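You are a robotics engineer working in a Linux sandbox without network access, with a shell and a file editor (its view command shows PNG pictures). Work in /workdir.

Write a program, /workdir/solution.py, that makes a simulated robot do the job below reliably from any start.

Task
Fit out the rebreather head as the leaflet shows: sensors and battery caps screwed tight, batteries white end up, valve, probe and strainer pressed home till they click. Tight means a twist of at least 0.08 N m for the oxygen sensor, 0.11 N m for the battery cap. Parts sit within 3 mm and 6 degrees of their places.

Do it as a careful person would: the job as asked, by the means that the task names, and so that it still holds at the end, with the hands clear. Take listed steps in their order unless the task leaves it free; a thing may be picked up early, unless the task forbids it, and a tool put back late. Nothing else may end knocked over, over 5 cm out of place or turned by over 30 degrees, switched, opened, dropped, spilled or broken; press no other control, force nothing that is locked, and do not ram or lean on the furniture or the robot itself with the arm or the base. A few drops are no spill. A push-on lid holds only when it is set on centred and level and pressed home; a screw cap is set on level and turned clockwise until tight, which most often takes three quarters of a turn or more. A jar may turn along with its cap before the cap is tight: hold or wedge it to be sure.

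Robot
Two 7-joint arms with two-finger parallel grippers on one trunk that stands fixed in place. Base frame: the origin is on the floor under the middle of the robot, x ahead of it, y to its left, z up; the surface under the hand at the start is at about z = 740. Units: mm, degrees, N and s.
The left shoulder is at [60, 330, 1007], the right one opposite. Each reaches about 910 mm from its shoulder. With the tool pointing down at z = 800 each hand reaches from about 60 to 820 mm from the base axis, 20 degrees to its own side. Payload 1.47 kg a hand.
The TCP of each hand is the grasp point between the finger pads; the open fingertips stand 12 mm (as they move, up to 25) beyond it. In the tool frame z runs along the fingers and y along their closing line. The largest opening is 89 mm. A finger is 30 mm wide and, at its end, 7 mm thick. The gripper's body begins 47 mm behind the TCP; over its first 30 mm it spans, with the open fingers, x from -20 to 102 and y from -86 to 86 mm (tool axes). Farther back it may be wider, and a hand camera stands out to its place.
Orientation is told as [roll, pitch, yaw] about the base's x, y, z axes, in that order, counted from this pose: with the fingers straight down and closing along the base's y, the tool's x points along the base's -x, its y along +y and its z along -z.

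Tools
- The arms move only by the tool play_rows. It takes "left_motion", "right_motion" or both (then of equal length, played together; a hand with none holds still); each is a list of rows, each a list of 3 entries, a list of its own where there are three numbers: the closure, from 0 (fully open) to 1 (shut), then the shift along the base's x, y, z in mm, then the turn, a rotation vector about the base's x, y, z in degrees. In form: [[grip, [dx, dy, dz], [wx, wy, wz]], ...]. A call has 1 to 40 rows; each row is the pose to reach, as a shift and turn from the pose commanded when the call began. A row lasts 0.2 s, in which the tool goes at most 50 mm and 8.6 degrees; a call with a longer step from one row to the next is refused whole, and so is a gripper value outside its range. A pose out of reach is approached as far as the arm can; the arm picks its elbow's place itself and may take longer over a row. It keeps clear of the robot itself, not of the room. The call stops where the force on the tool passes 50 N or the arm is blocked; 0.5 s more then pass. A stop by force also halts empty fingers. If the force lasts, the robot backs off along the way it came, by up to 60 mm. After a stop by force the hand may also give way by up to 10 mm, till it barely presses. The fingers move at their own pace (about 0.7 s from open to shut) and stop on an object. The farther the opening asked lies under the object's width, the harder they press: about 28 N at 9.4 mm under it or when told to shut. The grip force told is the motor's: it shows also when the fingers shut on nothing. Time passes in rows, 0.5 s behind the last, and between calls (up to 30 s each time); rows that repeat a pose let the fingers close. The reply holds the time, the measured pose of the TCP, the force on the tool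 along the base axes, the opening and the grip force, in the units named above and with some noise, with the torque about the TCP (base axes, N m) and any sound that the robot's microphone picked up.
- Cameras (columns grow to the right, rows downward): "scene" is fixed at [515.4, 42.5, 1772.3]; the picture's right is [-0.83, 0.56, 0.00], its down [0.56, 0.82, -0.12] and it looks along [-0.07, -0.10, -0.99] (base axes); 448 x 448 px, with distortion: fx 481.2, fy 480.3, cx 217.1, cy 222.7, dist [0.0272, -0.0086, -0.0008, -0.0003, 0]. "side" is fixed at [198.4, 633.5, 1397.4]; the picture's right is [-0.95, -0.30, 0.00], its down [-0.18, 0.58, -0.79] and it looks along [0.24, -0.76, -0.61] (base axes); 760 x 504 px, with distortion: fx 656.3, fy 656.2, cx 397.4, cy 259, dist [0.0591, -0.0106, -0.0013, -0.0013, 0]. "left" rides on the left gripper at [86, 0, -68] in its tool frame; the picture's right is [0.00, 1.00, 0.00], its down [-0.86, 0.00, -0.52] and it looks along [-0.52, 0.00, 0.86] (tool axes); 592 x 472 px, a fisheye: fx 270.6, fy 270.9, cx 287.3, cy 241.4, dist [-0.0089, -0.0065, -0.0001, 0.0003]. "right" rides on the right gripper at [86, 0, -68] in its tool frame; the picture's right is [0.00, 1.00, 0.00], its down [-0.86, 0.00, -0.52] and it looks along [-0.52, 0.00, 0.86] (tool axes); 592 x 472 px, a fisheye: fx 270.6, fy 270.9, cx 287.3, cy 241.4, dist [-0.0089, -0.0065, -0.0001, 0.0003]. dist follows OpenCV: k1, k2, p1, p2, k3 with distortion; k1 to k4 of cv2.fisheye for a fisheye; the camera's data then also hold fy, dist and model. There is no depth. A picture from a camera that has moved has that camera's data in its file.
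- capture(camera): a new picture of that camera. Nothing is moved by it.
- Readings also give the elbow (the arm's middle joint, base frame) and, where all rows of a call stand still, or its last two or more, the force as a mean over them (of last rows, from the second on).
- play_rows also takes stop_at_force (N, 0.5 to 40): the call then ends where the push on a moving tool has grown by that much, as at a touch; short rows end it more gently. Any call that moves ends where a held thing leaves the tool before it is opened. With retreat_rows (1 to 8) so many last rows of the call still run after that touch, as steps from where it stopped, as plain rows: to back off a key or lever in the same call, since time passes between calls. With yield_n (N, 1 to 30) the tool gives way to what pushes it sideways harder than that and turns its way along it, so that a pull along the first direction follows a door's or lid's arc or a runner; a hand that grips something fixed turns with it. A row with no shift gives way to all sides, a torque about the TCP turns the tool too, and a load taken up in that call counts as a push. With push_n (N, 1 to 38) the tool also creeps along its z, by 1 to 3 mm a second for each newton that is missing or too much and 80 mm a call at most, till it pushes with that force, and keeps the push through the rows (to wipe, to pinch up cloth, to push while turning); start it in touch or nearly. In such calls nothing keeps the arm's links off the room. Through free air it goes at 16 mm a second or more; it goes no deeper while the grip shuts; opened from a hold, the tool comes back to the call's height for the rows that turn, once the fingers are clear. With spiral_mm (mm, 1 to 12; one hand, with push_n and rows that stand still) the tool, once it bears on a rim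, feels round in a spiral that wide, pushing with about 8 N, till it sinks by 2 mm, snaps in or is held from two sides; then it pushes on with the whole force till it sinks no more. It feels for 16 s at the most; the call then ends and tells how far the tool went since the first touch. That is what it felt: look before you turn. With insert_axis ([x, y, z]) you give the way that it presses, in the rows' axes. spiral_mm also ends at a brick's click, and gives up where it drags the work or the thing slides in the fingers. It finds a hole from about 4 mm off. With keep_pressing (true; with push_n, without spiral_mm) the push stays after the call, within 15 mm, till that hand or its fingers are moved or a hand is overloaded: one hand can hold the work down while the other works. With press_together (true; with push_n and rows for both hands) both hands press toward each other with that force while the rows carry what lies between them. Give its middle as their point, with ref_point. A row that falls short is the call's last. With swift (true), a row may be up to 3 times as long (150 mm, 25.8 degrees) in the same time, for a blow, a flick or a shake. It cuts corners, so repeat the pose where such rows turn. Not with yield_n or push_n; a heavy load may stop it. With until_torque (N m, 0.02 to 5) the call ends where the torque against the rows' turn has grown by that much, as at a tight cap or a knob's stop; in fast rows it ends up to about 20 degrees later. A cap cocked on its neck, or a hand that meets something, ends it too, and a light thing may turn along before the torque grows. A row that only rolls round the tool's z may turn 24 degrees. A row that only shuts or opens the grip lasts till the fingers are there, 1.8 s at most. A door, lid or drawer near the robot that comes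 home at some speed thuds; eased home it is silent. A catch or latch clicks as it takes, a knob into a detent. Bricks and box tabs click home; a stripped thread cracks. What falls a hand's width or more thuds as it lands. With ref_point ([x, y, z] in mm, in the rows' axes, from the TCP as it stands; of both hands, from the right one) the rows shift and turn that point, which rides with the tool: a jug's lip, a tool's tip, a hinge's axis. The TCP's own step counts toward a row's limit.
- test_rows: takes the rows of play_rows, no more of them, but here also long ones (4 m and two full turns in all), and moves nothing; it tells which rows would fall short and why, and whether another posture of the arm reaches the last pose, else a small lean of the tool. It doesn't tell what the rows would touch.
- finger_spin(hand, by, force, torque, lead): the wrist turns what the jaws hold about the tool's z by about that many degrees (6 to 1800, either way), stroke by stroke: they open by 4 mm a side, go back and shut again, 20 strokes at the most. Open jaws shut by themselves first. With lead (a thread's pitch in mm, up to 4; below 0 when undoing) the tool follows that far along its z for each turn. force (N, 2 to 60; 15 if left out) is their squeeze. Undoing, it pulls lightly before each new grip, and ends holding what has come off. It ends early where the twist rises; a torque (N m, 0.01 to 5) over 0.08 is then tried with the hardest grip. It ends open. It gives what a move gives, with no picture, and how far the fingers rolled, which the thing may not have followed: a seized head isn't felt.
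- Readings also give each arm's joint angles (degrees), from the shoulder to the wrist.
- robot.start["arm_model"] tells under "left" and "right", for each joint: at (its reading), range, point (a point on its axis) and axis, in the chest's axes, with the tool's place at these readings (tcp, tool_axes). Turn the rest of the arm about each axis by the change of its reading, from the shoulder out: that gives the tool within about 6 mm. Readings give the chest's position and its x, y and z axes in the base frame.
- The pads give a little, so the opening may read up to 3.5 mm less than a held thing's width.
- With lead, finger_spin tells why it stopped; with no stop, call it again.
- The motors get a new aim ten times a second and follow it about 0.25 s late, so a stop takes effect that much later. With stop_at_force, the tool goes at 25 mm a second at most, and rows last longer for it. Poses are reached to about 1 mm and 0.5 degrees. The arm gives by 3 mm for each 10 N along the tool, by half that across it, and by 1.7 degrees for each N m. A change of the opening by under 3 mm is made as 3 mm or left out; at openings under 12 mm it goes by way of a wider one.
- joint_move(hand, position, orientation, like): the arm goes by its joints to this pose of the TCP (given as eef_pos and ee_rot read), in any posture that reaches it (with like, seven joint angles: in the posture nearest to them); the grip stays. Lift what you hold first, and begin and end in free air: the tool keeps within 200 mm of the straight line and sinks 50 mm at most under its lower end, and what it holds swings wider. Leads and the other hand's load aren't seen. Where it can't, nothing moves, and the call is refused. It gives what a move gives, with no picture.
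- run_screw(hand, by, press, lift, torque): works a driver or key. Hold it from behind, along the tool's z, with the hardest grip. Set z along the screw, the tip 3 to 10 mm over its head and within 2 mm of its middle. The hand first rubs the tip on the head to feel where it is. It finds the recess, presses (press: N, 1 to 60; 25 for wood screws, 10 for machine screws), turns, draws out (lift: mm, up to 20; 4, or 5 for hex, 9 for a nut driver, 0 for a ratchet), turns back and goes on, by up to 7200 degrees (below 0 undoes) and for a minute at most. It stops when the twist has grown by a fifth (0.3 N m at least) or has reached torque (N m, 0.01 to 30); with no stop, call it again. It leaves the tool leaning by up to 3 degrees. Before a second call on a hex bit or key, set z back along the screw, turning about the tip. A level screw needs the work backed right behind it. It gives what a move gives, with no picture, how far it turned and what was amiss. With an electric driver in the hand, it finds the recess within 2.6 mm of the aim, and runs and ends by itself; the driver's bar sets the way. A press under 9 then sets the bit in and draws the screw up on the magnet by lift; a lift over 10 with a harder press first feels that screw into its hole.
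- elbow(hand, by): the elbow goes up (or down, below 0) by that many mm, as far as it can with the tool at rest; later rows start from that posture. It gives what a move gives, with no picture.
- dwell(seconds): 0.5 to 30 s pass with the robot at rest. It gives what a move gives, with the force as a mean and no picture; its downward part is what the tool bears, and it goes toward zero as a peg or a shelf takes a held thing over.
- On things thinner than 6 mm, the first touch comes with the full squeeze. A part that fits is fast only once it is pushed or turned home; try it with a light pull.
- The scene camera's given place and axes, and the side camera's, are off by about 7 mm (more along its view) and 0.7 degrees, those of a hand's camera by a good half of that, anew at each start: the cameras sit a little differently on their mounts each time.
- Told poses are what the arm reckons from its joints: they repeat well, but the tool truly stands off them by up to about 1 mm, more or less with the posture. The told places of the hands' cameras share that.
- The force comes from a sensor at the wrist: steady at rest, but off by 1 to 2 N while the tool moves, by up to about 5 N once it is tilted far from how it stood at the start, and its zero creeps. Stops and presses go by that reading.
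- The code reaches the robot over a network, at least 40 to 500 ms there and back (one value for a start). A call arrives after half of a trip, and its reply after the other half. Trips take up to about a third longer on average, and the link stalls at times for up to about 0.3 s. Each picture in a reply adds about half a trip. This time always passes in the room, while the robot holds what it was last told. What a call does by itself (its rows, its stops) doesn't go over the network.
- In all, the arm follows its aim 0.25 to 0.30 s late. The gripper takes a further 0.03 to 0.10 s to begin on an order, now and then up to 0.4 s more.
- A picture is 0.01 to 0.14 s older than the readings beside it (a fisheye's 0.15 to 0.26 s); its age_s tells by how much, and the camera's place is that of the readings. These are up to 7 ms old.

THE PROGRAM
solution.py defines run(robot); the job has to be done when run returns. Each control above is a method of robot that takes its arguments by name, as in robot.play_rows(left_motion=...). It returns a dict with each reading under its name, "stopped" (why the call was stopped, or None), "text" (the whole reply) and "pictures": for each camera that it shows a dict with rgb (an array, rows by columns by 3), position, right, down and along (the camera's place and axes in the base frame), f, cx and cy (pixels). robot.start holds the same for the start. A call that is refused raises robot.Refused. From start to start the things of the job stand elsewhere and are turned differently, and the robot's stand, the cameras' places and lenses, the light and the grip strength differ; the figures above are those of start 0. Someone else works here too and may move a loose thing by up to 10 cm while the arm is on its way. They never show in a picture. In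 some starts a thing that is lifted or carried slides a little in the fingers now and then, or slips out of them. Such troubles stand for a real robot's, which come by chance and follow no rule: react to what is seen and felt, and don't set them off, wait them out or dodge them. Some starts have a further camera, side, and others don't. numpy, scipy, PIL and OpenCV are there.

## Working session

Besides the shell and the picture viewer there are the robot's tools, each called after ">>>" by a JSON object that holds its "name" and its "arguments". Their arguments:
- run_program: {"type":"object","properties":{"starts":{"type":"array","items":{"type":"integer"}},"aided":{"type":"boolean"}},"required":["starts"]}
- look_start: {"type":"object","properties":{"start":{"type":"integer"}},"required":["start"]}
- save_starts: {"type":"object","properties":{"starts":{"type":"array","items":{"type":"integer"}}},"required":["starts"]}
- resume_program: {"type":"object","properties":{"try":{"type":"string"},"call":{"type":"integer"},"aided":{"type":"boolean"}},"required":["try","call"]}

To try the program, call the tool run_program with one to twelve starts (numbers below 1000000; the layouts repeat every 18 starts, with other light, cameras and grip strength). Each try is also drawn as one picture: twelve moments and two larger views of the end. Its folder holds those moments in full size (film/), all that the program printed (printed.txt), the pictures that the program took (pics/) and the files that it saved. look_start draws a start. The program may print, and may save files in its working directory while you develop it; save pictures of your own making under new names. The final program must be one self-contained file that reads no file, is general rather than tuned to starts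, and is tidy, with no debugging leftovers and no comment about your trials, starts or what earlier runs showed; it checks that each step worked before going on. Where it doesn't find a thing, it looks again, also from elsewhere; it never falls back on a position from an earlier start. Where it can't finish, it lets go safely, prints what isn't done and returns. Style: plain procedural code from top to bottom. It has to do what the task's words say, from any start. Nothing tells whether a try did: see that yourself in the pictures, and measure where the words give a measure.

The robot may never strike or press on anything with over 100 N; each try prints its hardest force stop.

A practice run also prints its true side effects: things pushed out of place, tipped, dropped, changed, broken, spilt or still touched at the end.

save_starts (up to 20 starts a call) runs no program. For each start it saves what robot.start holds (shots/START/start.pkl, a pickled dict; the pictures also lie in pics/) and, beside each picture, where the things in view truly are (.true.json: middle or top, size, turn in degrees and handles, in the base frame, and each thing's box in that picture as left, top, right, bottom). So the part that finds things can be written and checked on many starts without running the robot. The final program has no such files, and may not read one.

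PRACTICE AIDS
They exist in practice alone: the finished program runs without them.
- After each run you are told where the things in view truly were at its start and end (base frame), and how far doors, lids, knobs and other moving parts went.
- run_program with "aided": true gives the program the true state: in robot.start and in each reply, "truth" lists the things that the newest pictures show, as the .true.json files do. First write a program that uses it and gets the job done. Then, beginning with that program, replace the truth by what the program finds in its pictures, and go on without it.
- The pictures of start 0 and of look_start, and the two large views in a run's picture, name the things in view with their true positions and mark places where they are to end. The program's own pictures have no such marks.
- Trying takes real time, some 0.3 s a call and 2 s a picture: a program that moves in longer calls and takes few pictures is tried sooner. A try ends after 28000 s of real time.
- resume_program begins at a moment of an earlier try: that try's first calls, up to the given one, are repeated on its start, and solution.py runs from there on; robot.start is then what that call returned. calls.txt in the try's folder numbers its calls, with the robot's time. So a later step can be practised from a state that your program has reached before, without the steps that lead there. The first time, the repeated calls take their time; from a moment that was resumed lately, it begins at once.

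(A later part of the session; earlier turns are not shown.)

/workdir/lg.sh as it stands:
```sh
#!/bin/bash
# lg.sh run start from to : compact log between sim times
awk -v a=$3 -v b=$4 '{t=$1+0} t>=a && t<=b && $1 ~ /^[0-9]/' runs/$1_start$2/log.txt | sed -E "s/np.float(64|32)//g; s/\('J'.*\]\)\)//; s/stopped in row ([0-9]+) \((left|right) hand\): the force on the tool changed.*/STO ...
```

>>> {"name": "run_program", "arguments": {"starts": [1016,3005,2015,2033,2014,2032,2007,2025,2006,2024,2018,2019], "aided": true}}

```text
start 1016: the program ran to its end; ended at 1158 s after 400 calls; force stops 0; side effects: none; picture: runs/024_start1016/film.png
truly, at the start (base frame, mm): sensor contact bar middle [540.0, 165.0, 769.0], turned -90.0 degrees; battery middle [382.0, -41.0, 749.0], turned -90.0 degrees; battery middle [456.0, -73.0, 783.0], turned -146.0 degrees; centre tube middle [445.0, 12.0, 791.0], turned -152.0 degrees; water trap sleeve middle [620.0, 125.0, 769.0], turned 90.0 degrees; oxygen sensor middle [679.0, 209.0, 765.0], turned 110.0 degrees; oxygen sensor middle [470.0, 153.0, 778.0], turned -90.0 degrees; oxygen sensor middle [620.0, 183.0, 766.0], turned -156.0 degrees; battery cap middle [503.0, -219.0, 765.0], turned -137.0 degrees; battery cap middle [438.0, -172.0, 765.0], turned -83.0 degrees; solenoid valve middle [642.0, -300.0, 763.0], turned -167.0 degrees; temperature probe middle [457.0, -127.0, 758.0], turned -112.0 degrees; strainer cap middle [657.0, -221.0, 759.0], turned 93.0 degrees; rebreather head middle [580.0, -30.0, 797.0], turned -90.0 degrees; rebreather job board middle [555.0, -30.0, 754.0], turned -90.0 degrees
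truly, at the end (base frame, mm): sensor contact bar middle [538.0, -29.0, 839.0], turned -90.0 degrees; battery middle [608.0, -84.0, 823.0], turned 8.0 degrees; battery middle [608.0, 24.0, 823.0], turned -133.0 degrees; centre tube middle [592.0, -30.0, 831.0], turned -160.0 degrees; water trap sleeve middle [592.0, -30.0, 829.0], turned 19.0 degrees; oxygen sensor middle [538.0, -30.0, 819.0], turned 135.0 degrees; oxygen sensor middle [538.0, 26.0, 819.0], turned -102.0 degrees; oxygen sensor middle [538.0, -86.0, 819.0], turned 123.0 degrees; battery cap middle [608.0, 24.0, 847.0], turned -118.0 degrees; battery cap middle [608.0, -84.0, 847.0], turned -92.0 degrees; solenoid valve middle [646.0, -8.0, 819.0], turned -131.0 degrees; temperature probe middle [646.0, -54.0, 816.0], turned 131.0 degrees; strainer cap middle [592.0, -30.0, 867.0], turned 109.0 degrees; blue hose middle [702.0, -455.0, 744.0]; red hose middle [702.0, -573.0, 744.0]
The head is fitted out.

start 3005: the program ran to its end; ended at 1365 s after 429 calls; force stops 0; side effects: none; picture: runs/024_start3005/film.png
truly, at the start (base frame, mm): sensor contact bar middle [640.0, 115.0, 769.0], turned -90.0 degrees; battery middle [637.0, -322.0, 783.0], turned 164.0 degrees; battery middle [771.0, -205.0, 783.0], turned 56.0 degrees; centre tube middle [757.0, 187.0, 791.0], turned -107.0 degrees; water trap sleeve middle [681.0, -214.0, 769.0], turned 153.0 degrees; oxygen sensor middle [499.0, 63.0, 759.0], turned 156.0 degrees; oxygen sensor middle [751.0, 92.0, 766.0], turned -20.0 degrees; oxygen sensor middle [517.0, 117.0, 765.0], turned 73.0 degrees; battery cap middle [727.0, -303.0, 765.0], turned -48.0 degrees; battery cap middle [485.0, -148.0, 757.0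], turned 93.0 degrees; solenoid valve middle [522.0, -343.0, 763.0], turned 23.0 degrees; temperature probe middle [599.0, -298.0, 758.0], turned 15.0 degrees; strainer cap middle [547.0, -97.0, 759.0], turned -113.0 degrees; rebreather head middle [680.0, -80.0, 797.0], turned -90.0 degrees; rebreather job board middle [655.0, -80.0, 754.0], turned -90.0 degrees
truly, at the end (base frame, mm): sensor contact bar middle [637.0, -80.0, 839.0], turned -91.0 degrees; battery middle [707.0, -135.0, 823.0], turned 176.0 degrees; battery middle [708.0, -26.0, 823.0], turned 75.0 degrees; centre tube middle [690.0, -80.0, 831.0], turned -86.0 degrees; water trap sleeve middle [691.0, -81.0, 829.0], turned -68.0 degrees; oxygen sensor middle [637.0, -80.0, 819.0], turned 144.0 degrees; oxygen sensor middle [637.0, -136.0, 819.0], turned 131.0 degrees; oxygen sensor middle [637.0, -24.0, 819.0], turned 133.0 degrees; battery cap middle [707.0, -26.0, 847.0], turned -67.0 degrees; battery cap middle [707.0, -134.0, 847.0], turned -179.0 degrees; solenoid valve middle [745.0, -59.0, 820.0], turned -131.0 degrees; temperature probe middle [745.0, -105.0, 816.0], turned 99.0 degrees; strainer cap middle [690.0, -80.0, 867.0], turned 131.0 degrees
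The head is fitted out.

start 2015: the program ran to its end; ended at 1302 s after 441 calls; force stops 0; side effects: none; picture: runs/024_start2015/film.png
truly, at the start (base frame, mm): sensor contact bar middle [640.0, 115.0, 769.0], turned -90.0 degrees; battery middle [637.0, -322.0, 783.0], turned 164.0 degrees; battery middle [771.0, -205.0, 783.0], turned 56.0 degrees; centre tube middle [757.0, 187.0, 791.0], turned -107.0 degrees; water trap sleeve middle [681.0, -214.0, 769.0], turned 153.0 degrees; oxygen sensor middle [499.0, 64.0, 759.0], turned 156.0 degrees; oxygen sensor middle [750.0, 93.0, 766.0], turned -20.0 degrees; oxygen sensor middle [517.0, 118.0, 765.0], turned 73.0 degrees; battery cap middle [727.0, -303.0, 765.0], turned -48.0 degrees; battery cap middle [485.0, -148.0, 757.0], turned 93.0 degrees; solenoid valve middle [522.0, -342.0, 763.0], turned 23.0 degrees; temperature probe middle [599.0, -298.0, 758.0], turned 15.0 degrees; strainer cap middle [547.0, -97.0, 759.0], turned -113.0 degrees; rebreather head middle [680.0, -80.0, 797.0], turned -90.0 degrees
truly, at the end (base frame, mm): sensor contact bar middle [638.0, -80.0, 839.0], turned -90.0 degrees; battery middle [707.0, -135.0, 823.0], turned 180.0 degrees; battery middle [708.0, -26.0, 823.0], turned 72.0 degrees; centre tube middle [691.0, -80.0, 831.0], turned -86.0 degrees; water trap sleeve middle [691.0, -81.0, 829.0], turned -68.0 degrees; oxygen sensor middle [638.0, -80.0, 819.0], turned 143.0 degrees; oxygen sensor middle [637.0, -136.0, 819.0], turned 130.0 degrees; oxygen sensor middle [638.0, -24.0, 819.0], turned 134.0 degrees; battery cap middle [708.0, -26.0, 847.0], turned -63.0 degrees; battery cap middle [707.0, -134.0, 847.0], turned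 175.0 degrees; solenoid valve middle [746.0, -58.0, 820.0], turned -131.0 degrees; temperature probe middle [745.0, -104.0, 816.0], turned 99.0 degrees; strainer cap middle [691.0, -80.0, 867.0], turned -153.0 degrees
The head is fitted out.

start 2033: the program ran to its end; ended at 1315 s after 428 calls; force stops 0; side effects: none; picture: runs/024_start2033/film.png
truly, at the start (base frame, mm): sensor contact bar middle [640.0, 115.0, 769.0], turned -90.0 degrees; battery middle [637.0, -322.0, 783.0], turned 164.0 degrees; battery middle [771.0, -205.0, 783.0], turned 56.0 degrees; centre tube middle [757.0, 187.0, 791.0], turned -107.0 degrees; water trap sleeve middle [681.0, -214.0, 769.0], turned 153.0 degrees; oxygen sensor middle [499.0, 64.0, 759.0], turned 156.0 degrees; oxygen sensor middle [750.0, 93.0, 766.0], turned -20.0 degrees; oxygen sensor middle [517.0, 118.0, 765.0], turned 73.0 degrees; battery cap middle [727.0, -303.0, 765.0], turned -48.0 degrees; battery cap middle [485.0, -148.0, 757.0], turned 93.0 degrees; solenoid valve middle [522.0, -342.0, 763.0], turned 23.0 degrees; temperature probe middle [599.0, -298.0, 758.0], turned 15.0 degrees; strainer cap middle [547.0, -97.0, 759.0], turned -113.0 degrees; rebreather head middle [680.0, -80.0, 797.0], turned -90.0 degrees; rebreather job board middle [655.0, -80.0, 754.0], turned -90.0 degrees
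truly, at the end (base frame, mm): sensor contact bar middle [638.0, -80.0, 839.0], turned -90.0 degrees; battery middle [708.0, -134.0, 823.0], turned -178.0 degrees; battery middle [708.0, -25.0, 823.0], turned 73.0 degrees; centre tube middle [692.0, -79.0, 831.0], turned -75.0 degrees; water trap sleeve middle [692.0, -79.0, 829.0], turned 108.0 degrees; oxygen sensor middle [638.0, -80.0, 819.0], turned 144.0 degrees; oxygen sensor middle [638.0, -136.0, 819.0], turned 128.0 degrees; oxygen sensor middle [638.0, -24.0, 819.0], turned 133.0 degrees; battery cap middle [708.0, -26.0, 847.0], turned -61.0 degrees; battery cap middle [708.0, -134.0, 847.0], turned 177.0 degrees; solenoid valve middle [746.0, -58.0, 820.0], turned -131.0 degrees; temperature probe middle [746.0, -104.0, 816.0], turned 99.0 degrees; strainer cap middle [692.0, -79.0, 867.0], turned -161.0 degrees
The head is fitted out.

start 2014: the program ran to its end; ended at 1390 s after 434 calls; force stops 0; side effects: none; picture: runs/024_start2014/film.png
truly, at the start (base frame, mm): sensor contact bar middle [540.0, 115.0, 769.0], turned -90.0 degrees; battery middle [428.0, -302.0, 783.0], turned -10.0 degrees; battery middle [463.0, -169.0, 783.0], turned -83.0 degrees; centre tube middle [665.0, 273.0, 758.0], turned 167.0 degrees; water trap sleeve middle [481.0, 217.0, 765.0], turned 64.0 degrees; oxygen sensor middle [679.0, 74.0, 766.0], turned -9.0 degrees; oxygen sensor middle [441.0, -35.0, 766.0], turned 10.0 degrees; oxygen sensor middle [401.0, 31.0, 759.0], turned 159.0 degrees; battery cap middle [686.0, -336.0, 765.0], turned -143.0 degrees; battery cap middle [452.0, -118.0, 765.0], turned -100.0 degrees; solenoid valve middle [494.0, -348.0, 764.0], turned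 71.0 degrees; temperature probe middle [430.0, -236.0, 759.0], turned -28.0 degrees; strainer cap middle [566.0, -308.0, 759.0], turned 55.0 degrees; rebreather head middle [580.0, -80.0, 797.0], turned -90.0 degrees; rebreather job board middle [555.0, -80.0, 754.0], turned -90.0 degrees
truly, at the end (base frame, mm): sensor contact bar middle [539.0, -80.0, 839.0], turned -90.0 degrees; battery middle [608.0, -134.0, 823.0], turned 8.0 degrees; battery middle [609.0, -26.0, 823.0], turned -66.0 degrees; centre tube middle [592.0, -79.0, 831.0], turned 74.0 degrees; water trap sleeve middle [593.0, -80.0, 829.0], turned -34.0 degrees; oxygen sensor middle [538.0, -136.0, 819.0], turned 86.0 degrees; oxygen sensor middle [538.0, -24.0, 819.0], turned -140.0 degrees; oxygen sensor middle [538.0, -80.0, 819.0], turned -119.0 degrees; battery cap middle [608.0, -26.0, 847.0], turned -116.0 degrees; battery cap middle [608.0, -134.0, 847.0], turned -106.0 degrees; solenoid valve middle [646.0, -58.0, 819.0], turned -174.0 degrees; temperature probe middle [646.0, -104.0, 817.0], turned 99.0 degrees; strainer cap middle [592.0, -79.0, 867.0], turned 82.0 degrees; blue hose middle [703.0, -505.0, 744.0]; red hose middle [702.0, -623.0, 744.0]
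left sensor (the sensor is not where it was)
The head is fitted out.

start 2032: the program ran to its end; ended at 1451 s after 478 calls; force stops 0; side effects: none; picture: runs/024_start2032/film.png
truly, at the start (base frame, mm): sensor contact bar middle [540.0, 115.0, 769.0], turned -90.0 degrees; battery middle [428.0, -302.0, 783.0], turned -10.0 degrees; battery middle [463.0, -169.0, 783.0], turned -83.0 degrees; centre tube middle [665.0, 273.0, 758.0], turned 167.0 degrees; water trap sleeve middle [481.0, 217.0, 765.0], turned 64.0 degrees; oxygen sensor middle [679.0, 74.0, 766.0], turned -9.0 degrees; oxygen sensor middle [441.0, -35.0, 766.0], turned 10.0 degrees; oxygen sensor middle [401.0, 31.0, 759.0], turned 159.0 degrees; battery cap middle [686.0, -336.0, 765.0], turned -143.0 degrees; battery cap middle [452.0, -118.0, 765.0], turned -100.0 degrees; solenoid valve middle [494.0, -348.0, 764.0], turned 71.0 degrees; temperature probe middle [430.0, -236.0, 759.0], turned -28.0 degrees; strainer cap middle [566.0, -308.0, 759.0], turned 55.0 degrees; rebreather head middle [580.0, -80.0, 797.0], turned -90.0 degrees; rebreather job board middle [555.0, -80.0, 754.0], turned -90.0 degrees
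truly, at the end (base frame, mm): sensor contact bar middle [538.0, -79.0, 839.0], turned -90.0 degrees; battery middle [608.0, -25.0, 823.0], turned 11.0 degrees; battery middle [608.0, -133.0, 823.0], turned -85.0 degrees; centre tube middle [591.0, -79.0, 831.0], turned 74.0 degrees; water trap sleeve middle [592.0, -79.0, 829.0], turned -34.0 degrees; oxygen sensor middle [538.0, -79.0, 819.0], turned 133.0 degrees; oxygen sensor middle [538.0, -23.0, 819.0], turned -139.0 degrees; oxygen sensor middle [538.0, -135.0, 819.0], turned -118.0 degrees; battery cap middle [608.0, -25.0, 847.0], turned -111.0 degrees; battery cap middle [608.0, -133.0, 847.0], turned -104.0 degrees; solenoid valve middle [646.0, -57.0, 819.0], turned -154.0 degrees; temperature probe middle [646.0, -103.0, 817.0], turned 99.0 degrees; strainer cap middle [591.0, -79.0, 867.0], turned 78.0 degrees; blue hose middle [703.0, -505.0, 744.0]; red hose middle [702.0, -623.0, 744.0]
left battery (the battery slipped out of the left hand)
left battery (the battery slipped out of the right hand)
The head is fitted out.

start 2007: the program ran to its end; ended at 1368 s after 459 calls; force stops 0; side effects: none; picture: runs/024_start2007/film.png
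truly, at the start (base frame, mm): sensor contact bar middle [590.0, 115.0, 769.0], turned -90.0 degrees; battery middle [704.0, -394.0, 749.0], turned 0.0 degrees; battery middle [606.0, -203.0, 783.0], turned -123.0 degrees; centre tube middle [707.0, 181.0, 791.0], turned 125.0 degrees; water trap sleeve middle [653.0, 103.0, 769.0], turned -176.0 degrees; oxygen sensor middle [492.0, 230.0, 755.0], turned 144.0 degrees; oxygen sensor middle [447.0, -19.0, 755.0], turned 168.0 degrees; oxygen sensor middle [450.0, 141.0, 760.0], turned 165.0 degrees; battery cap middle [441.0, -278.0, 756.0], turned -85.0 degrees; battery cap middle [546.0, -383.0, 756.0], turned -180.0 degrees; solenoid valve middle [428.0, -178.0, 753.0], turned -58.0 degrees; temperature probe middle [734.0, -307.0, 758.0], turned -29.0 degrees; strainer cap middle [459.0, 25.0, 757.0], turned 69.0 degrees; rebreather head middle [630.0, -80.0, 797.0], turned -90.0 degrees; rebreather job board middle [605.0, -80.0, 754.0], turned -90.0 degrees
truly, at the end (base frame, mm): sensor contact bar middle [589.0, -80.0, 839.0], turned -90.0 degrees; battery middle [658.0, -134.0, 823.0], turned 61.0 degrees; battery middle [658.0, -27.0, 823.0], turned -103.0 degrees; centre tube middle [641.0, -80.0, 831.0], turned 93.0 degrees; water trap sleeve middle [641.0, -80.0, 829.0], turned -117.0 degrees; oxygen sensor middle [588.0, -24.0, 819.0], turned -111.0 degrees; oxygen sensor middle [588.0, -136.0, 819.0], turned 72.0 degrees; oxygen sensor middle [588.0, -80.0, 819.0], turned -139.0 degrees; battery cap middle [658.0, -134.0, 847.0], turned -25.0 degrees; battery cap middle [658.0, -26.0, 847.0], turned -166.0 degrees; solenoid valve middle [696.0, -58.0, 819.0], turned -179.0 degrees; temperature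 probe middle [696.0, -104.0, 817.0], turned -108.0 degrees; strainer cap middle [641.0, -80.0, 867.0], turned 7.0 degrees
The head is fitted out.

start 2025: the program ran to its end; ended at 1413 s after 526 calls; force stops 0; side effects: none; picture: runs/024_start2025/film.png
truly, at the start (base frame, mm): sensor contact bar middle [590.0, 115.0, 769.0], turned -90.0 degrees; battery middle [704.0, -394.0, 749.0], turned 0.0 degrees; battery middle [606.0, -203.0, 783.0], turned -123.0 degrees; centre tube middle [707.0, 181.0, 791.0], turned 125.0 degrees; water trap sleeve middle [653.0, 103.0, 769.0], turned -176.0 degrees; oxygen sensor middle [492.0, 230.0, 755.0], turned 144.0 degrees; oxygen sensor middle [447.0, -19.0, 755.0], turned 168.0 degrees; oxygen sensor middle [450.0, 141.0, 760.0], turned 165.0 degrees; battery cap middle [441.0, -278.0, 756.0], turned -85.0 degrees; battery cap middle [546.0, -383.0, 756.0], turned -180.0 degrees; solenoid valve middle [428.0, -178.0, 753.0], turned -58.0 degrees; temperature probe middle [734.0, -307.0, 758.0], turned -29.0 degrees; strainer cap middle [459.0, 25.0, 757.0], turned 69.0 degrees; rebreather head middle [630.0, -80.0, 797.0], turned -90.0 degrees; rebreather job board middle [605.0, -80.0, 754.0], turned -90.0 degrees
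truly, at the end (base frame, mm): sensor contact bar middle [588.0, -81.0, 839.0], turned -90.0 degrees; battery middle [658.0, -133.0, 823.0], turned 61.0 degrees; battery middle [658.0, -25.0, 823.0], turned -111.0 degrees; centre tube middle [641.0, -80.0, 831.0], turned 98.0 degrees; water trap sleeve middle [642.0, -80.0, 829.0], turned -135.0 degrees; oxygen sensor middle [588.0, -24.0, 819.0], turned -110.0 degrees; oxygen sensor middle [588.0, -136.0, 819.0], turned 77.0 degrees; oxygen sensor middle [588.0, -80.0, 819.0], turned -140.0 degrees; battery cap middle [658.0, -134.0, 847.0], turned -33.0 degrees; battery cap middle [658.0, -26.0, 847.0], turned -165.0 degrees; solenoid valve middle [696.0, -58.0, 819.0], turned -175.0 degrees; temperature probe middle [696.0, -104.0, 817.0], turned -108.0 degrees; strainer cap middle [641.0, -80.0, 867.0], turned 101.0 degrees
right sensor (the right hand missed the sensor)
strainer (the right hand missed the strainer)
The head is fitted out.

start 2006: the program ran to its end; ended at 1262 s after 440 calls; force stops 0; side effects: none; picture: runs/024_start2006/film.png
truly, at the start (base frame, mm): sensor contact bar middle [540.0, 165.0, 769.0], turned -90.0 degrees; battery middle [382.0, -41.0, 749.0], turned -90.0 degrees; battery middle [456.0, -73.0, 783.0], turned -146.0 degrees; centre tube middle [445.0, 12.0, 791.0], turned -152.0 degrees; water trap sleeve middle [620.0, 125.0, 769.0], turned 90.0 degrees; oxygen sensor middle [679.0, 209.0, 765.0], turned 110.0 degrees; oxygen sensor middle [470.0, 153.0, 778.0], turned -90.0 degrees; oxygen sensor middle [620.0, 183.0, 766.0], turned -156.0 degrees; battery cap middle [503.0, -219.0, 765.0], turned -137.0 degrees; battery cap middle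 [438.0, -172.0, 765.0], turned -83.0 degrees; solenoid valve middle [642.0, -300.0, 763.0], turned -167.0 degrees; temperature probe middle [457.0, -127.0, 758.0], turned -112.0 degrees; strainer cap middle [657.0, -221.0, 759.0], turned 93.0 degrees; rebreather head middle [580.0, -30.0, 797.0], turned -90.0 degrees; rebreather job board middle [555.0, -30.0, 754.0], turned -90.0 degrees
truly, at the end (base frame, mm): sensor contact bar middle [539.0, -29.0, 839.0], turned -90.0 degrees; battery middle [608.0, -84.0, 823.0], turned 8.0 degrees; battery middle [608.0, 25.0, 823.0], turned -130.0 degrees; centre tube middle [592.0, -29.0, 831.0], turned -162.0 degrees; water trap sleeve middle [592.0, -29.0, 829.0], turned 18.0 degrees; oxygen sensor middle [538.0, -29.0, 819.0], turned 131.0 degrees; oxygen sensor middle [538.0, 27.0, 819.0], turned -100.0 degrees; oxygen sensor middle [538.0, -85.0, 819.0], turned 142.0 degrees; battery cap middle [608.0, 24.0, 847.0], turned -122.0 degrees; battery cap middle [608.0, -84.0, 847.0], turned -157.0 degrees; solenoid valve middle [646.0, -8.0, 819.0], turned -132.0 degrees; temperature probe middle [646.0, -54.0, 817.0], turned 132.0 degrees; strainer cap middle [592.0, -29.0, 867.0], turned 78.0 degrees; blue hose middle [702.0, -455.0, 744.0]; red hose middle [702.0, -573.0, 744.0]
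The head is fitted out.

start 2024: the program ran to its end; ended at 1284 s after 418 calls; force stops 0; side effects: none; picture: runs/024_start2024/film.png
truly, at the start (base frame, mm): sensor contact bar middle [540.0, 165.0, 769.0], turned -90.0 degrees; battery middle [382.0, -41.0, 749.0], turned -90.0 degrees; battery middle [456.0, -73.0, 783.0], turned -146.0 degrees; centre tube middle [445.0, 12.0, 791.0], turned -152.0 degrees; water trap sleeve middle [620.0, 125.0, 769.0], turned 90.0 degrees; oxygen sensor middle [679.0, 209.0, 765.0], turned 110.0 degrees; oxygen sensor middle [470.0, 153.0, 778.0], turned -90.0 degrees; oxygen sensor middle [620.0, 183.0, 766.0], turned -156.0 degrees; battery cap middle [503.0, -219.0, 765.0], turned -137.0 degrees; battery cap middle [438.0, -172.0, 765.0], turned -83.0 degrees; solenoid valve middle [642.0, -301.0, 763.0], turned -167.0 degrees; temperature probe middle [457.0, -127.0, 758.0], turned -112.0 degrees; strainer cap middle [657.0, -221.0, 759.0], turned 93.0 degrees; rebreather head middle [580.0, -30.0, 797.0], turned -90.0 degrees; rebreather job board middle [555.0, -30.0, 754.0], turned -90.0 degrees
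truly, at the end (base frame, mm): sensor contact bar middle [539.0, -30.0, 839.0], turned -90.0 degrees; battery middle [609.0, -84.0, 823.0], turned 8.0 degrees; battery middle [608.0, 23.0, 823.0], turned -134.0 degrees; centre tube middle [592.0, -30.0, 831.0], turned -161.0 degrees; water trap sleeve middle [593.0, -31.0, 829.0], turned 21.0 degrees; oxygen sensor middle [538.0, -30.0, 819.0], turned 132.0 degrees; oxygen sensor middle [538.0, 26.0, 819.0], turned -95.0 degrees; oxygen sensor middle [538.0, -86.0, 819.0], turned 147.0 degrees; battery cap middle [608.0, 24.0, 847.0], turned -123.0 degrees; battery cap middle [608.0, -84.0, 847.0], turned -94.0 degrees; solenoid valve middle [646.0, -8.0, 820.0], turned -131.0 degrees; temperature probe middle [646.0, -54.0, 817.0], turned 131.0 degrees; strainer cap middle [592.0, -30.0, 867.0], turned 107.0 degrees; blue hose middle [702.0, -455.0, 744.0]; red hose middle [702.0, -573.0, 744.0]
The head is fitted out.

start 2018: the program ran to its end; ended at 1216 s after 437 calls; force stops 0; side effects: none; picture: runs/024_start2018/film.png
truly, at the start (base frame, mm): sensor contact bar middle [590.0, 65.0, 769.0], turned -90.0 degrees; battery middle [432.0, -263.0, 749.0], turned -85.0 degrees; battery middle [562.0, -289.0, 783.0], turned 21.0 degrees; centre tube middle [819.0, 112.0, 758.0], turned -92.0 degrees; water trap sleeve middle [674.0, 108.0, 769.0], turned 75.0 degrees; oxygen sensor middle [506.0, 146.0, 765.0], turned 119.0 degrees; oxygen sensor middle [485.0, 53.0, 766.0], turned -23.0 degrees; oxygen sensor middle [487.0, -55.0, 766.0], turned -73.0 degrees; battery cap middle [577.0, -344.0, 765.0], turned -77.0 degrees; battery cap middle [678.0, -289.0, 765.0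], turned -147.0 degrees; solenoid valve middle [559.0, -393.0, 764.0], turned -82.0 degrees; temperature probe middle [513.0, -215.0, 758.0], turned 60.0 degrees; strainer cap middle [459.0, -350.0, 757.0], turned -32.0 degrees; rebreather head middle [630.0, -130.0, 797.0], turned -90.0 degrees; rebreather job board middle [605.0, -130.0, 754.0], turned -90.0 degrees
truly, at the end (base frame, mm): sensor contact bar middle [589.0, -130.0, 839.0], turned -90.0 degrees; battery middle [658.0, -184.0, 823.0], turned 21.0 degrees; battery middle [658.0, -76.0, 823.0], turned 35.0 degrees; centre tube middle [642.0, -130.0, 831.0], turned -123.0 degrees; water trap sleeve middle [642.0, -131.0, 829.0], turned 132.0 degrees; oxygen sensor middle [588.0, -186.0, 819.0], turned 102.0 degrees; oxygen sensor middle [588.0, -130.0, 819.0], turned 110.0 degrees; oxygen sensor middle [588.0, -74.0, 819.0], turned 136.0 degrees; battery cap middle [658.0, -184.0, 847.0], turned -64.0 degrees; battery cap middle [658.0, -76.0, 847.0], turned -128.0 degrees; solenoid valve middle [696.0, -108.0, 819.0], turned -112.0 degrees; temperature probe middle [696.0, -154.0, 817.0], turned 112.0 degrees; strainer cap middle [642.0, -130.0, 867.0], turned 63.0 degrees
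The head is fitted out.

start 2019: the program ran to its end; ended at 1294 s after 451 calls; force stops 0; side effects: none; picture: runs/024_start2019/film.png
truly, at the start (base frame, mm): sensor contact bar middle [540.0, 115.0, 769.0], turned -90.0 degrees; battery middle [611.0, -343.0, 783.0], turned 129.0 degrees; battery middle [378.0, -329.0, 749.0], turned -90.0 degrees; centre tube middle [651.0, 189.0, 791.0], turned 81.0 degrees; water trap sleeve middle [421.0, -150.0, 769.0], turned -152.0 degrees; oxygen sensor middle [600.0, 127.0, 766.0], turned 67.0 degrees; oxygen sensor middle [644.0, 57.0, 766.0], turned -59.0 degrees; oxygen sensor middle [415.0, 171.0, 765.0], turned 74.0 degrees; battery cap middle [395.0, 18.0, 757.0], turned 92.0 degrees; battery cap middle [557.0, -295.0, 765.0], turned -69.0 degrees; solenoid valve middle [442.0, -248.0, 764.0], turned -26.0 degrees; temperature probe middle [584.0, -197.0, 758.0], turned 75.0 degrees; strainer cap middle [675.0, -260.0, 759.0], turned 153.0 degrees; rebreather head middle [580.0, -80.0, 797.0], turned -90.0 degrees; rebreather job board middle [555.0, -80.0, 754.0], turned -90.0 degrees
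truly, at the end (base frame, mm): sensor contact bar middle [539.0, -80.0, 839.0], turned -90.0 degrees; battery middle [609.0, -26.0, 823.0], turned 158.0 degrees; battery middle [608.0, -134.0, 823.0], turned 83.0 degrees; centre tube middle [592.0, -80.0, 831.0], turned 55.0 degrees; water trap sleeve middle [593.0, -80.0, 829.0], turned 170.0 degrees; oxygen sensor middle [538.0, -136.0, 819.0], turned 146.0 degrees; oxygen sensor middle [538.0, -80.0, 819.0], turned 92.0 degrees; oxygen sensor middle [538.0, -24.0, 819.0], turned 131.0 degrees; battery cap middle [608.0, -134.0, 847.0], turned 37.0 degrees; battery cap middle [608.0, -26.0, 847.0], turned -45.0 degrees; solenoid valve middle [646.0, -58.0, 819.0], turned 144.0 degrees; temperature probe middle [646.0, -104.0, 817.0], turned -110.0 degrees; strainer cap middle [592.0, -80.0, 867.0], turned 163.0 degrees; blue hose middle [703.0, -505.0, 744.0]; red hose middle [702.0, -623.0, 744.0]
right cap (the left hand missed the cap)
The head is fitted out.
```

```bash
cd /workdir; cp -r src src_024; for d in runs/024_*; do echo "== $d"; grep -E "^ *[0-9.]+ +(! |> (carry_off|put_down|reset_posture|press_home|survey)|< feel)" $d/log.txt | awk '{$1=$1};1' | cut -c1-70 | uniq -f2 | tr '\n' ';' | cut -c1-900; echo; done
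```

```text
== runs/024_start1016
60.4 > reset_posture ['left'];372.6 > reset_posture ['right'];593.2 > carry_off [];613.0 > put_down ['left'];701.6 > reset_posture ['left'];

== runs/024_start2006
63.4 > reset_posture ['left'];386.4 > reset_posture ['right'];602.9 > carry_off [];623.4 > put_down ['left'];696.6 < feel_for_hole cpu 0.0 hold p[-1.9 0.4 62.9] pitch 2.7 roll -0.;720.4 > reset_posture ['left'];

== runs/024_start2007
68.3 > carry_off [];117.4 > put_down ['right'];1034.6 > carry_off [];1067.3 > put_down ['left'];

== runs/024_start2014
71.6 > carry_off [];124.9 > put_down ['right'];152.3 ! inspect the sensor is not where it was;152.3 ! pick the sensor is not where it was;152.3 ! fill the sensor is not where it was;152.3 > survey ['left sensor'];221.4 > reset_posture ['left'];503.7 > carry_off [];525.9 > put_down ['left'];870.5 < feel_for_hole cpu 0.0 hold p[-2.3 -0. 58.5] pitch 3.0 roll 0.1;1287.1 > reset_posture ['right'];

== runs/024_start2015
57.5 > reset_posture ['right'];75.5 > carry_off [];125.6 > put_down ['right'];185.2 > reset_posture ['left'];698.2 > carry_off [];722.3 > put_down ['right'];

== runs/024_start2018
3.9 > reset_posture ['right'];612.1 > carry_off [];630.5 > put_down ['left'];698.4 < feel_for_hole cpu 0.0 hold p[-2.5 0.4 63.5] pitch 2.9 roll -0.;1114.6 > reset_posture ['left'];

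== runs/024_start2019
253.8 > reset_posture ['right'];384.4 > reset_posture ['left'];555.6 > carry_off [];581.0 > put_down ['left'];661.8 > carry_off [];680.0 > put_down ['right'];747.6 < feel_for_hole cpu 0.0 hold p[-8. -0.2 60.4] pitch 12.6 roll 0.;1003.3 ! close_on the left hand missed the cap;1003.3 ! pick the left hand missed the cap;1003.3 ! fill the left hand missed the cap;1003.3 > survey ['right cap'];1285.6 > reset_posture ['right'];

== runs/024_start2024
242.8 > reset_posture ['left'];414.6 > reset_posture ['right'];642.5 > carry_off [];664.1 > put_down ['left'];740.2 < feel_for_hole cpu 0.0 hold p[-2.2 0.2 60.9] pitch 3.5 roll -0.;763.8 > reset_posture ['left'];

== runs/024_start2025
60.3 > carry_off [];106.9 > put_down ['right'];274.3 > reset_posture ['left'];428.5 ! close_on the right hand missed the sensor;428.5 ! hand_over the right hand missed the sensor;428.5 ! fill the right hand missed the sensor;428.5 > put_down ['left'];445.0 > survey ['right sensor'];765.4 < feel_for_hole cpu 0.0 hold p[-11.6 0.1 57.3] pitch 21.0 roll -;974.4 < feel_for_hole cpu 0.0 hold p[ 8. 0. 38.] pitch -29.4 roll -0.0;1070.3 > carry_off [];1100.0 > put_down ['left'];1351.3 ! close_on the right hand missed the strainer;1351.3 ! pick the right hand missed the strainer;1351.3 ! fill the right hand missed the strainer;1351.3 > survey ['strainer'];

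== runs/024_start2032
70.0 > carry_off [];123.4 > put_down ['right'];167.7 > reset_posture ['left'];626.0 > carry_off [];650.9 > put_down ['right'];800.3 < feel_for_hole cpu 0.0 hold p[-0.6 0.5 60.4] pitch 2.8 roll -0.;823.5 < feel_for_hole cpu 0.0 hold p[-1.7 0.5 61.3] pitch 4.2 roll -0.;860.8 ! pick the battery slipped out of the left hand;860.8 ! fill the battery slipped out of the left hand;860.8 > survey ['left battery'];912.3 ! pick the battery slipped out of the right hand;912.3 ! fill the battery slipped out of the right hand;912.3 > survey ['left battery'];

== runs/024_start2033
70.6 > carry_off [];122.9 > put_down ['right'];183.2 > reset_posture ['left'];715.1 > carry_off [];739.8 > put_down ['right'];

== runs/024_start3005
73.4 > carry_off [];125.4 > put_down ['right'];187.3 > reset_posture ['left'];738.8 > carry_off [];764.4 > put_down ['right'];
```

```bash
cd /workdir && ./lg.sh 024 2025 392 446 210; echo; ./lg.sh 024 2025 1330 1392 210 | grep -v "^.* look"; echo; ./lg.sh 024 2019 985 1004 210; echo; ./lg.sh 024 2014 124 153 210
```

```text
 392.8 . finger l 0 {by: 1800, torque: 0.17, lead: 1.0} [588.0, -79.4, 849.1] [0.3, 0.1, 139.0] F [-0.4, 0.1, -0.4] w 42.3 the twist at the wrist rose to the torque asked for [fingers rolled: 1.0, strokes: 2]
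 394.6 . l 6 [588.0, -79.0, 879.2] [0.3, 0.1, 139.0] F [-0.4, -0.1, -0.8] w 42.3 
 394.6 look l #34
 394.6 < fit_head ((0.89), head [630.7 -79.8 740.7 0. ]
 394.6 < seen_in_place (middle sensor, np.True_)
 394.6 > fill [right sensor]
 394.6 < plan 7.3 (left, array([446.4, -20.3, 754.6]), hold p[ 0. 0. 54.7] pitch 0.0 roll 0.0 e-1.00)
 394.6 > pick [left]
 399.3 . l 10 {swift: True} [446.1, -20.3, 887.4] [0.1, 0.2, 167.2] F [0.1, -0.1, -0.5] w 45.6 
 399.3 look l #35
 402.9 . l 14 {swift: True} [432.4, -31.2, 818.5] [-9.9, 0.0, 77.5] F [0.4, 0.0, -0.4] w 45.6 
 402.9 look l #36
 402.9 < inspect sensor c[446.9 -20.3 755.4] a[0.21, 0.98, 0.0] e0.83 c0.65 err [-0.1 -1.3 0.4] tilt 90.0/90
 406.8 . l 12 {swift: True} [431.7, -39.2, 818.0] [-10.1, -9.9, 79.8] F [-0.4, 0.0, -0.3] w 45.6 
 406.8 grasp hold p[14.8 0. 17.1] pitch -100.0 roll 0.0 e-1.00 lean 14
 406.8 > close_on [left]
 409.4 . l 10 {stop_at_force: 5} [440.6, -33.9, 774.4] [-10.1, -9.9, 79.8] F [0.3, -0.1, -0.4] w 45.6 
 410.6 . l 1 [440.6, -33.9, 774.6] [-10.1, -9.9, 79.8] F [0.0, 0.1, -0.3] w 28.8 
 411.8 . l 3 [435.1, -36.9, 798.5] [-10.1, -9.9, 79.8] F [-0.2, 0.0, -0.8] w 28.5 foot 38.6 
 411.8 > hand_over [left]
 417.8 . l 24 {swift: True} [572.7, 143.6, 907.6] [0.3, -50.1, -90.2] F [0.3, 0.7, -1.0] w 28.5 
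 421.6 . r 16 {swift: True} [572.4, 52.3, 959.3] [-50.1, 0.3, -179.8] F [-0.1, 0.4, -0.6] w 45.3 
 421.6 look l #37
 421.6 look r #38
 421.6 < follow_side_hold (hold p[14.6 0. 17.2] pitch -100.0 roll 0.1 e-1.00, err [-0.2 5.9 6. ] tilt 49.9/61)
 423.1 . r 2 [573.6, 75.0, 940.4] [-50.1, 0.3, -179.8] F [0.1, 0.0, -0.2] w 45.3 
 423.1 grasp hold p[ 0. 0. 54.7] pitch 0.0 roll 0.0 e-1.00 lean 50
 423.1 > close_on [right]
 425.5 . r 8 {stop_at_force: 5} [573.4, 96.7, 922.2] [-50.0, 0.3, -179.8] F [-0.2, -0.2, 0.4] w 45.3 STOP8
 426.5 . r 1 [574.5, 93.7, 921.3] [-49.6, 0.2, 179.9] F [0.0, -4.0, -0.3] w 18.9 
 427.5 . r 1 [573.2, 96.4, 922.5] [-50.0, 0.5, 179.9] F [0.4, -0.2, 0.4] w 45.6 
 428.5 . r 2 [573.3, 74.3, 939.8] [-49.9, 0.4, -179.5] F [0.0, 0.4, -0.6] w 45.6 
 428.5 ! close_on the right hand missed the sensor
 428.5 ! hand_over the right hand missed the sensor
 428.5 ! fill the right hand missed the sensor
 428.5 > put_down [left]
 432.6 . r 17 {swift: True} [369.9, -499.8, 996.6] [-0.1, -0.4, 151.1] F [-0.1, 0.4, -0.6] w 45.6 
 441.3 . l 27 {swift: True} [483.6, -37.8, 808.5] [0.2, -9.8, 45.3] F [0.3, 0.3, -1.0] w 28.5 
 442.8 . l 8 {stop_at_force: 3} [483.6, -38.6, 796.4] [0.2, -9.8, 45.2] F [-0.3, -0.7, 0.1] w 28.5 foot 36.2 STOP5
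 443.8 . l 1 [483.6, -38.4, 796.4] [0.2, -9.8, 45.2] F [-0.3, -0.3, -0.4] w 36.3 
 445.0 . l 2 [478.4, -44.0, 840.5] [0.2, -9.8, 45.2] F [0.1, 0.3, -0.4] w 36.3 
 445.0 > survey [right sensor]

1330.5 . r 30 {stop_at_force: 4} [642.3, -83.7, 858.0] [0.1, 10.6, -90.1] F [0.5, 0.7, 0.3] w 48.3 foot 70.9 [0.1 0.3] STOP29
1331.5 . r 1 [642.3, -83.7, 857.9] [0.1, 10.6, -90.1] F [0.5, 0.6, -0.4] w 57.6 
1333.3 . r 6 [641.6, -83.6, 888.2] [0.1, 10.6, -90.1] F [0.4, 0.6, -0.4] w 57.6 
1333.3 < fit_head ((0.74), head [629.8 -79.7 740.1 0.1]
1333.3 < seen_in_place (sleeve, np.True_)
1333.3 > fill [strainer]
1333.3 < plan 3.2 (right, array([459.6, 25.1, 758.5]), None)
1333.3 > pick [right]
1337.5 . r 11 {swift: True} [459.7, 24.9, 910.3] [0.2, -0.2, -48.1] F [0.5, 0.6, -0.4] w 53.7 
1341.2 . r 15 {swift: True} [432.7, 32.1, 819.1] [20.1, 13.8, -138.3] F [0.5, 0.7, -0.6] w 53.7 
1341.2 < inspect strainer c[457.9 25.3 756.9] a[-0.49, 0.0, 0.87] e0.84 c0.99 err [-0.1 0.3 -0.1] tilt 29.2/30
1344.9 . r 12 {swift: True} [434.0, 33.6, 818.7] [18.7, 12.3, -139.6] F [0.3, 0.7, -0.6] w 53.7 
1344.9 grasp hold p[ 1. 0. 30.] pitch -10.0 roll 0.0 e-1.00 lean 22
1344.9 > close_on [right]
1347.7 . r 11 {stop_at_force: 5} [450.8, 28.0, 777.1] [18.7, 12.3, -139.6] F [0.4, 0.7, -0.7] w 53.7 
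1348.9 . r 1 [450.8, 28.2, 777.2] [18.7, 12.3, -139.6] F [0.3, 0.6, -0.6] w 0.0 
1350.1 . r 1 [450.8, 28.2, 777.2] [18.7, 12.3, -139.6] F [0.2, 0.7, -0.7] w 54.0 
1351.3 . r 2 [433.7, 33.1, 818.9] [18.7, 12.3, -139.6] F [0.3, 0.6, -0.7] w 54.0 
1351.3 ! close_on the right hand missed the strainer
1351.3 ! pick the right hand missed the strainer
1351.3 ! fill the right hand missed the strainer
1351.3 > survey [strainer]
1353.1 . l 6 {swift: True} [369.6, 500.2, 996.4] [-0.1, -0.1, -151.3] F [0.2, 0.7, -0.3] w 88.8 
1357.3 . r 18 {swift: True} [369.7, -499.6, 996.8] [0.0, 0.0, 151.1] F [0.4, 0.9, -0.7] w 88.8 
1360.8 . l 14 {swift: True} [518.2, 83.5, 975.7] [-0.1, 11.9, 151.7] F [0.1, 0.5, -0.2] w 88.8 
1360.8 . r 14 {swift: True} [511.7, -224.9, 975.0] [-0.1, 11.8, -167.2] F [0.3, 0.6, -0.7] w 88.8 
1363.3 . l 8 {swift: True} [673.5, 113.8, 975.9] [-0.1, 11.8, 160.4] F [-0.1, 0.0, -0.5] w 88.8 
1363.3 . r 8 {swift: True} [669.9, -257.6, 974.7] [0.0, 12.0, -173.3] F [0.3, 0.7, -1.0] w 88.8 
1366.0 . l 9 {swift: True} [580.5, 269.1, 975.7] [0.1, 12.2, 173.4] F [0.5, 0.2, -0.6] w 88.8 
1366.0 . r 9 {swift: True} [580.4, -408.7, 974.8] [0.1, 12.2, 171.5] F [0.1, 0.6, -0.6] w 88.8 
1366.0 < fit_head ((0.87), head [630.8 -80.2 740.3 0.3] true )
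1366.0 < seen_in_place (strainer, np.False_)
1366.0 < find_loose_parts 
1366.0 > fill [strainer]
1366.0 < plan 0.8 (right, array([430. , -36. , 748.9]), None)
1366.0 > pick [right]
1371.5 . l 11 {swift: True} [369.8, 498.9, 996.8] [-0.1, 0.0, -151.3] F [0.4, 0.2, -0.4] w 88.8 
1375.1 . r 14 {swift: True} [430.0, -36.4, 901.0] [-0.1, -0.3, -58.0] F [0.2, 0.7, -0.5] w 54.0 
1379.0 . r 16 {swift: True} [429.0, -35.1, 815.4] [1.2, 0.3, -147.7] F [0.1, 0.5, -0.4] w 54.0 
1379.0 < inspect strainer c[430.2 -34.9 748.5] a[0.0, 0.0, 1.0] e0.91 c0.97 err [ 0.2 0.1 -0.5] tilt 0.0/0
1382.7 . r 12 {swift: True} [430.1, -35.4, 815.2] [0.0, 0.0, -151.2] F [0.3, 0.7, -0.5] w 54.0 
1382.7 grasp hold p[ 0. 0. 30.1] pitch 0.0 roll 0.0 e-1.00 lean 0
1382.7 > close_on [right]
1385.5 . r 11 {stop_at_force: 5} [430.4, -35.1, 770.6] [0.0, 0.0, -151.1] F [0.2, 0.6, -0.5] w 54.0 
1387.2 . r 1 [430.5, -35.0, 770.3] [0.0, 0.0, -151.2] F [0.4, 0.8, -0.6] w 37.5 
1388.4 . r 3 [429.9, -35.0, 795.6] [0.0, 0.0, -151.2] F [0.3, 0.4, -0.9] w 37.5 foot 25.0 
1388.4 > set_in [right, strainer]
1391.6 . r 13 {swift: True} [642.8, -80.1, 930.5] [0.1, 0.2, -160.2] F [0.1, 0.6, -0.6] w 37.5 
1391.6 < fit_head ((0.79), head [630. -79.6 739.9 0.3]
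1391.6 < follow_top_hold (hold p[-0.2 0.1 29.4] pitch 0.1 roll 0.0 e0.70, err [ 0.7 -0.2 0.6] tilt 0.2/0)

 987.1 . l 14 {swift: True} [395.5, 16.9, 904.0] [-0.1, -0.2, 91.3] F [-0.1, -0.1, 0.5] w 49.3 
 987.1 look l #82
 990.8 . l 14 {swift: True} [380.3, 6.5, 816.7] [-9.9, -0.2, -178.6] F [-0.1, 0.0, 0.6] w 49.3 
 990.8 look l #83
 995.7 . l 20 {swift: True} [395.7, 17.6, 902.0] [0.0, -0.2, 1.7] F [0.2, 0.2, 0.6] w 49.3 
 995.7 look l #84
 995.7 < inspect cap c[394.7 18.4 756.2] a[-1.0, -0.03, 0.0] e0.84 c0.92 err [-0.3 0.4 -0.8] tilt 90.0/90
 999.8 . l 11 {swift: True} [436.6, 20.0, 807.0] [-0.1, 35.0, 1.7] F [0.2, 0.3, 0.6] w 49.3 
 999.8 grasp hold p[-5.7 0. 13. ] pitch 125.0 roll 0.0 e-1.00 lean 35
 999.8 > close_on [left]
1002.2 . l 10 {stop_at_force: 5} [416.0, 18.9, 778.2] [-0.1, 35.0, 1.7] F [-0.6, 1.0, 1.7] w 48.8 STOP9
1003.3 . l 2 [436.9, 20.6, 806.5] [-0.1, 35.0, 1.7] F [-0.1, 0.5, 0.3] w 49.3 
1003.3 ! close_on the left hand missed the cap
1003.3 ! pick the left hand missed the cap
1003.3 ! fill the left hand missed the cap
1003.3 > survey [right cap]

 124.9 . r 3 [404.0, 30.8, 802.8] [0.0, -1.4, -169.5] F [0.1, 0.0, -0.7] w 28.8 foot 58.0 
 124.9 > put_down [right]
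 131.8 . r 19 {swift: True} [623.7, -260.0, 805.2] [0.2, -30.2, 90.1] F [0.1, -0.2, -0.5] w 28.8 
 134.5 . r 9 {stop_at_force: 3} [624.6, -259.4, 779.8] [0.2, -30.2, 90.1] F [0.0, -0.2, 0.4] w 28.8 foot 25.6 STOP9
 135.8 . r 1 [624.5, -259.4, 779.8] [0.2, -30.2, 90.1] F [0.1, -0.4, -0.3] w 35.5 
 137.1 . r 2 [623.5, -282.4, 818.9] [0.1, -30.2, 90.1] F [-0.1, -0.3, -0.3] w 35.5 
 137.1 > fill [left sensor]
 137.1 < plan 4.4 (left, array([678.5, 74.2, 765.6]), hold p[ 0. 0. 54.7] pitch 0.0 roll 0.0 e-1.00)
 137.1 > pick [left]
 143.4 . r 15 {swift: True} [370.0, -500.3, 997.0] [-0.2, 0.1, 151.1] F [-0.1, -0.1, -0.2] w 35.5 
 147.8 . l 15 {swift: True} [678.2, 73.8, 873.1] [0.2, -0.1, 170.7] F [0.2, 0.0, -0.1] w 45.1 
 147.8 look l #19
 152.3 . l 15 {swift: True} [676.8, 60.4, 825.3] [0.1, -0.1, 80.8] F [0.0, 0.0, 0.0] w 45.1 
 152.3 look l #20
 152.3 ! inspect the sensor is not where it was
 152.3 ! pick the sensor is not where it was
 152.3 ! fill the sensor is not where it was
 152.3 > survey [left sensor]
```

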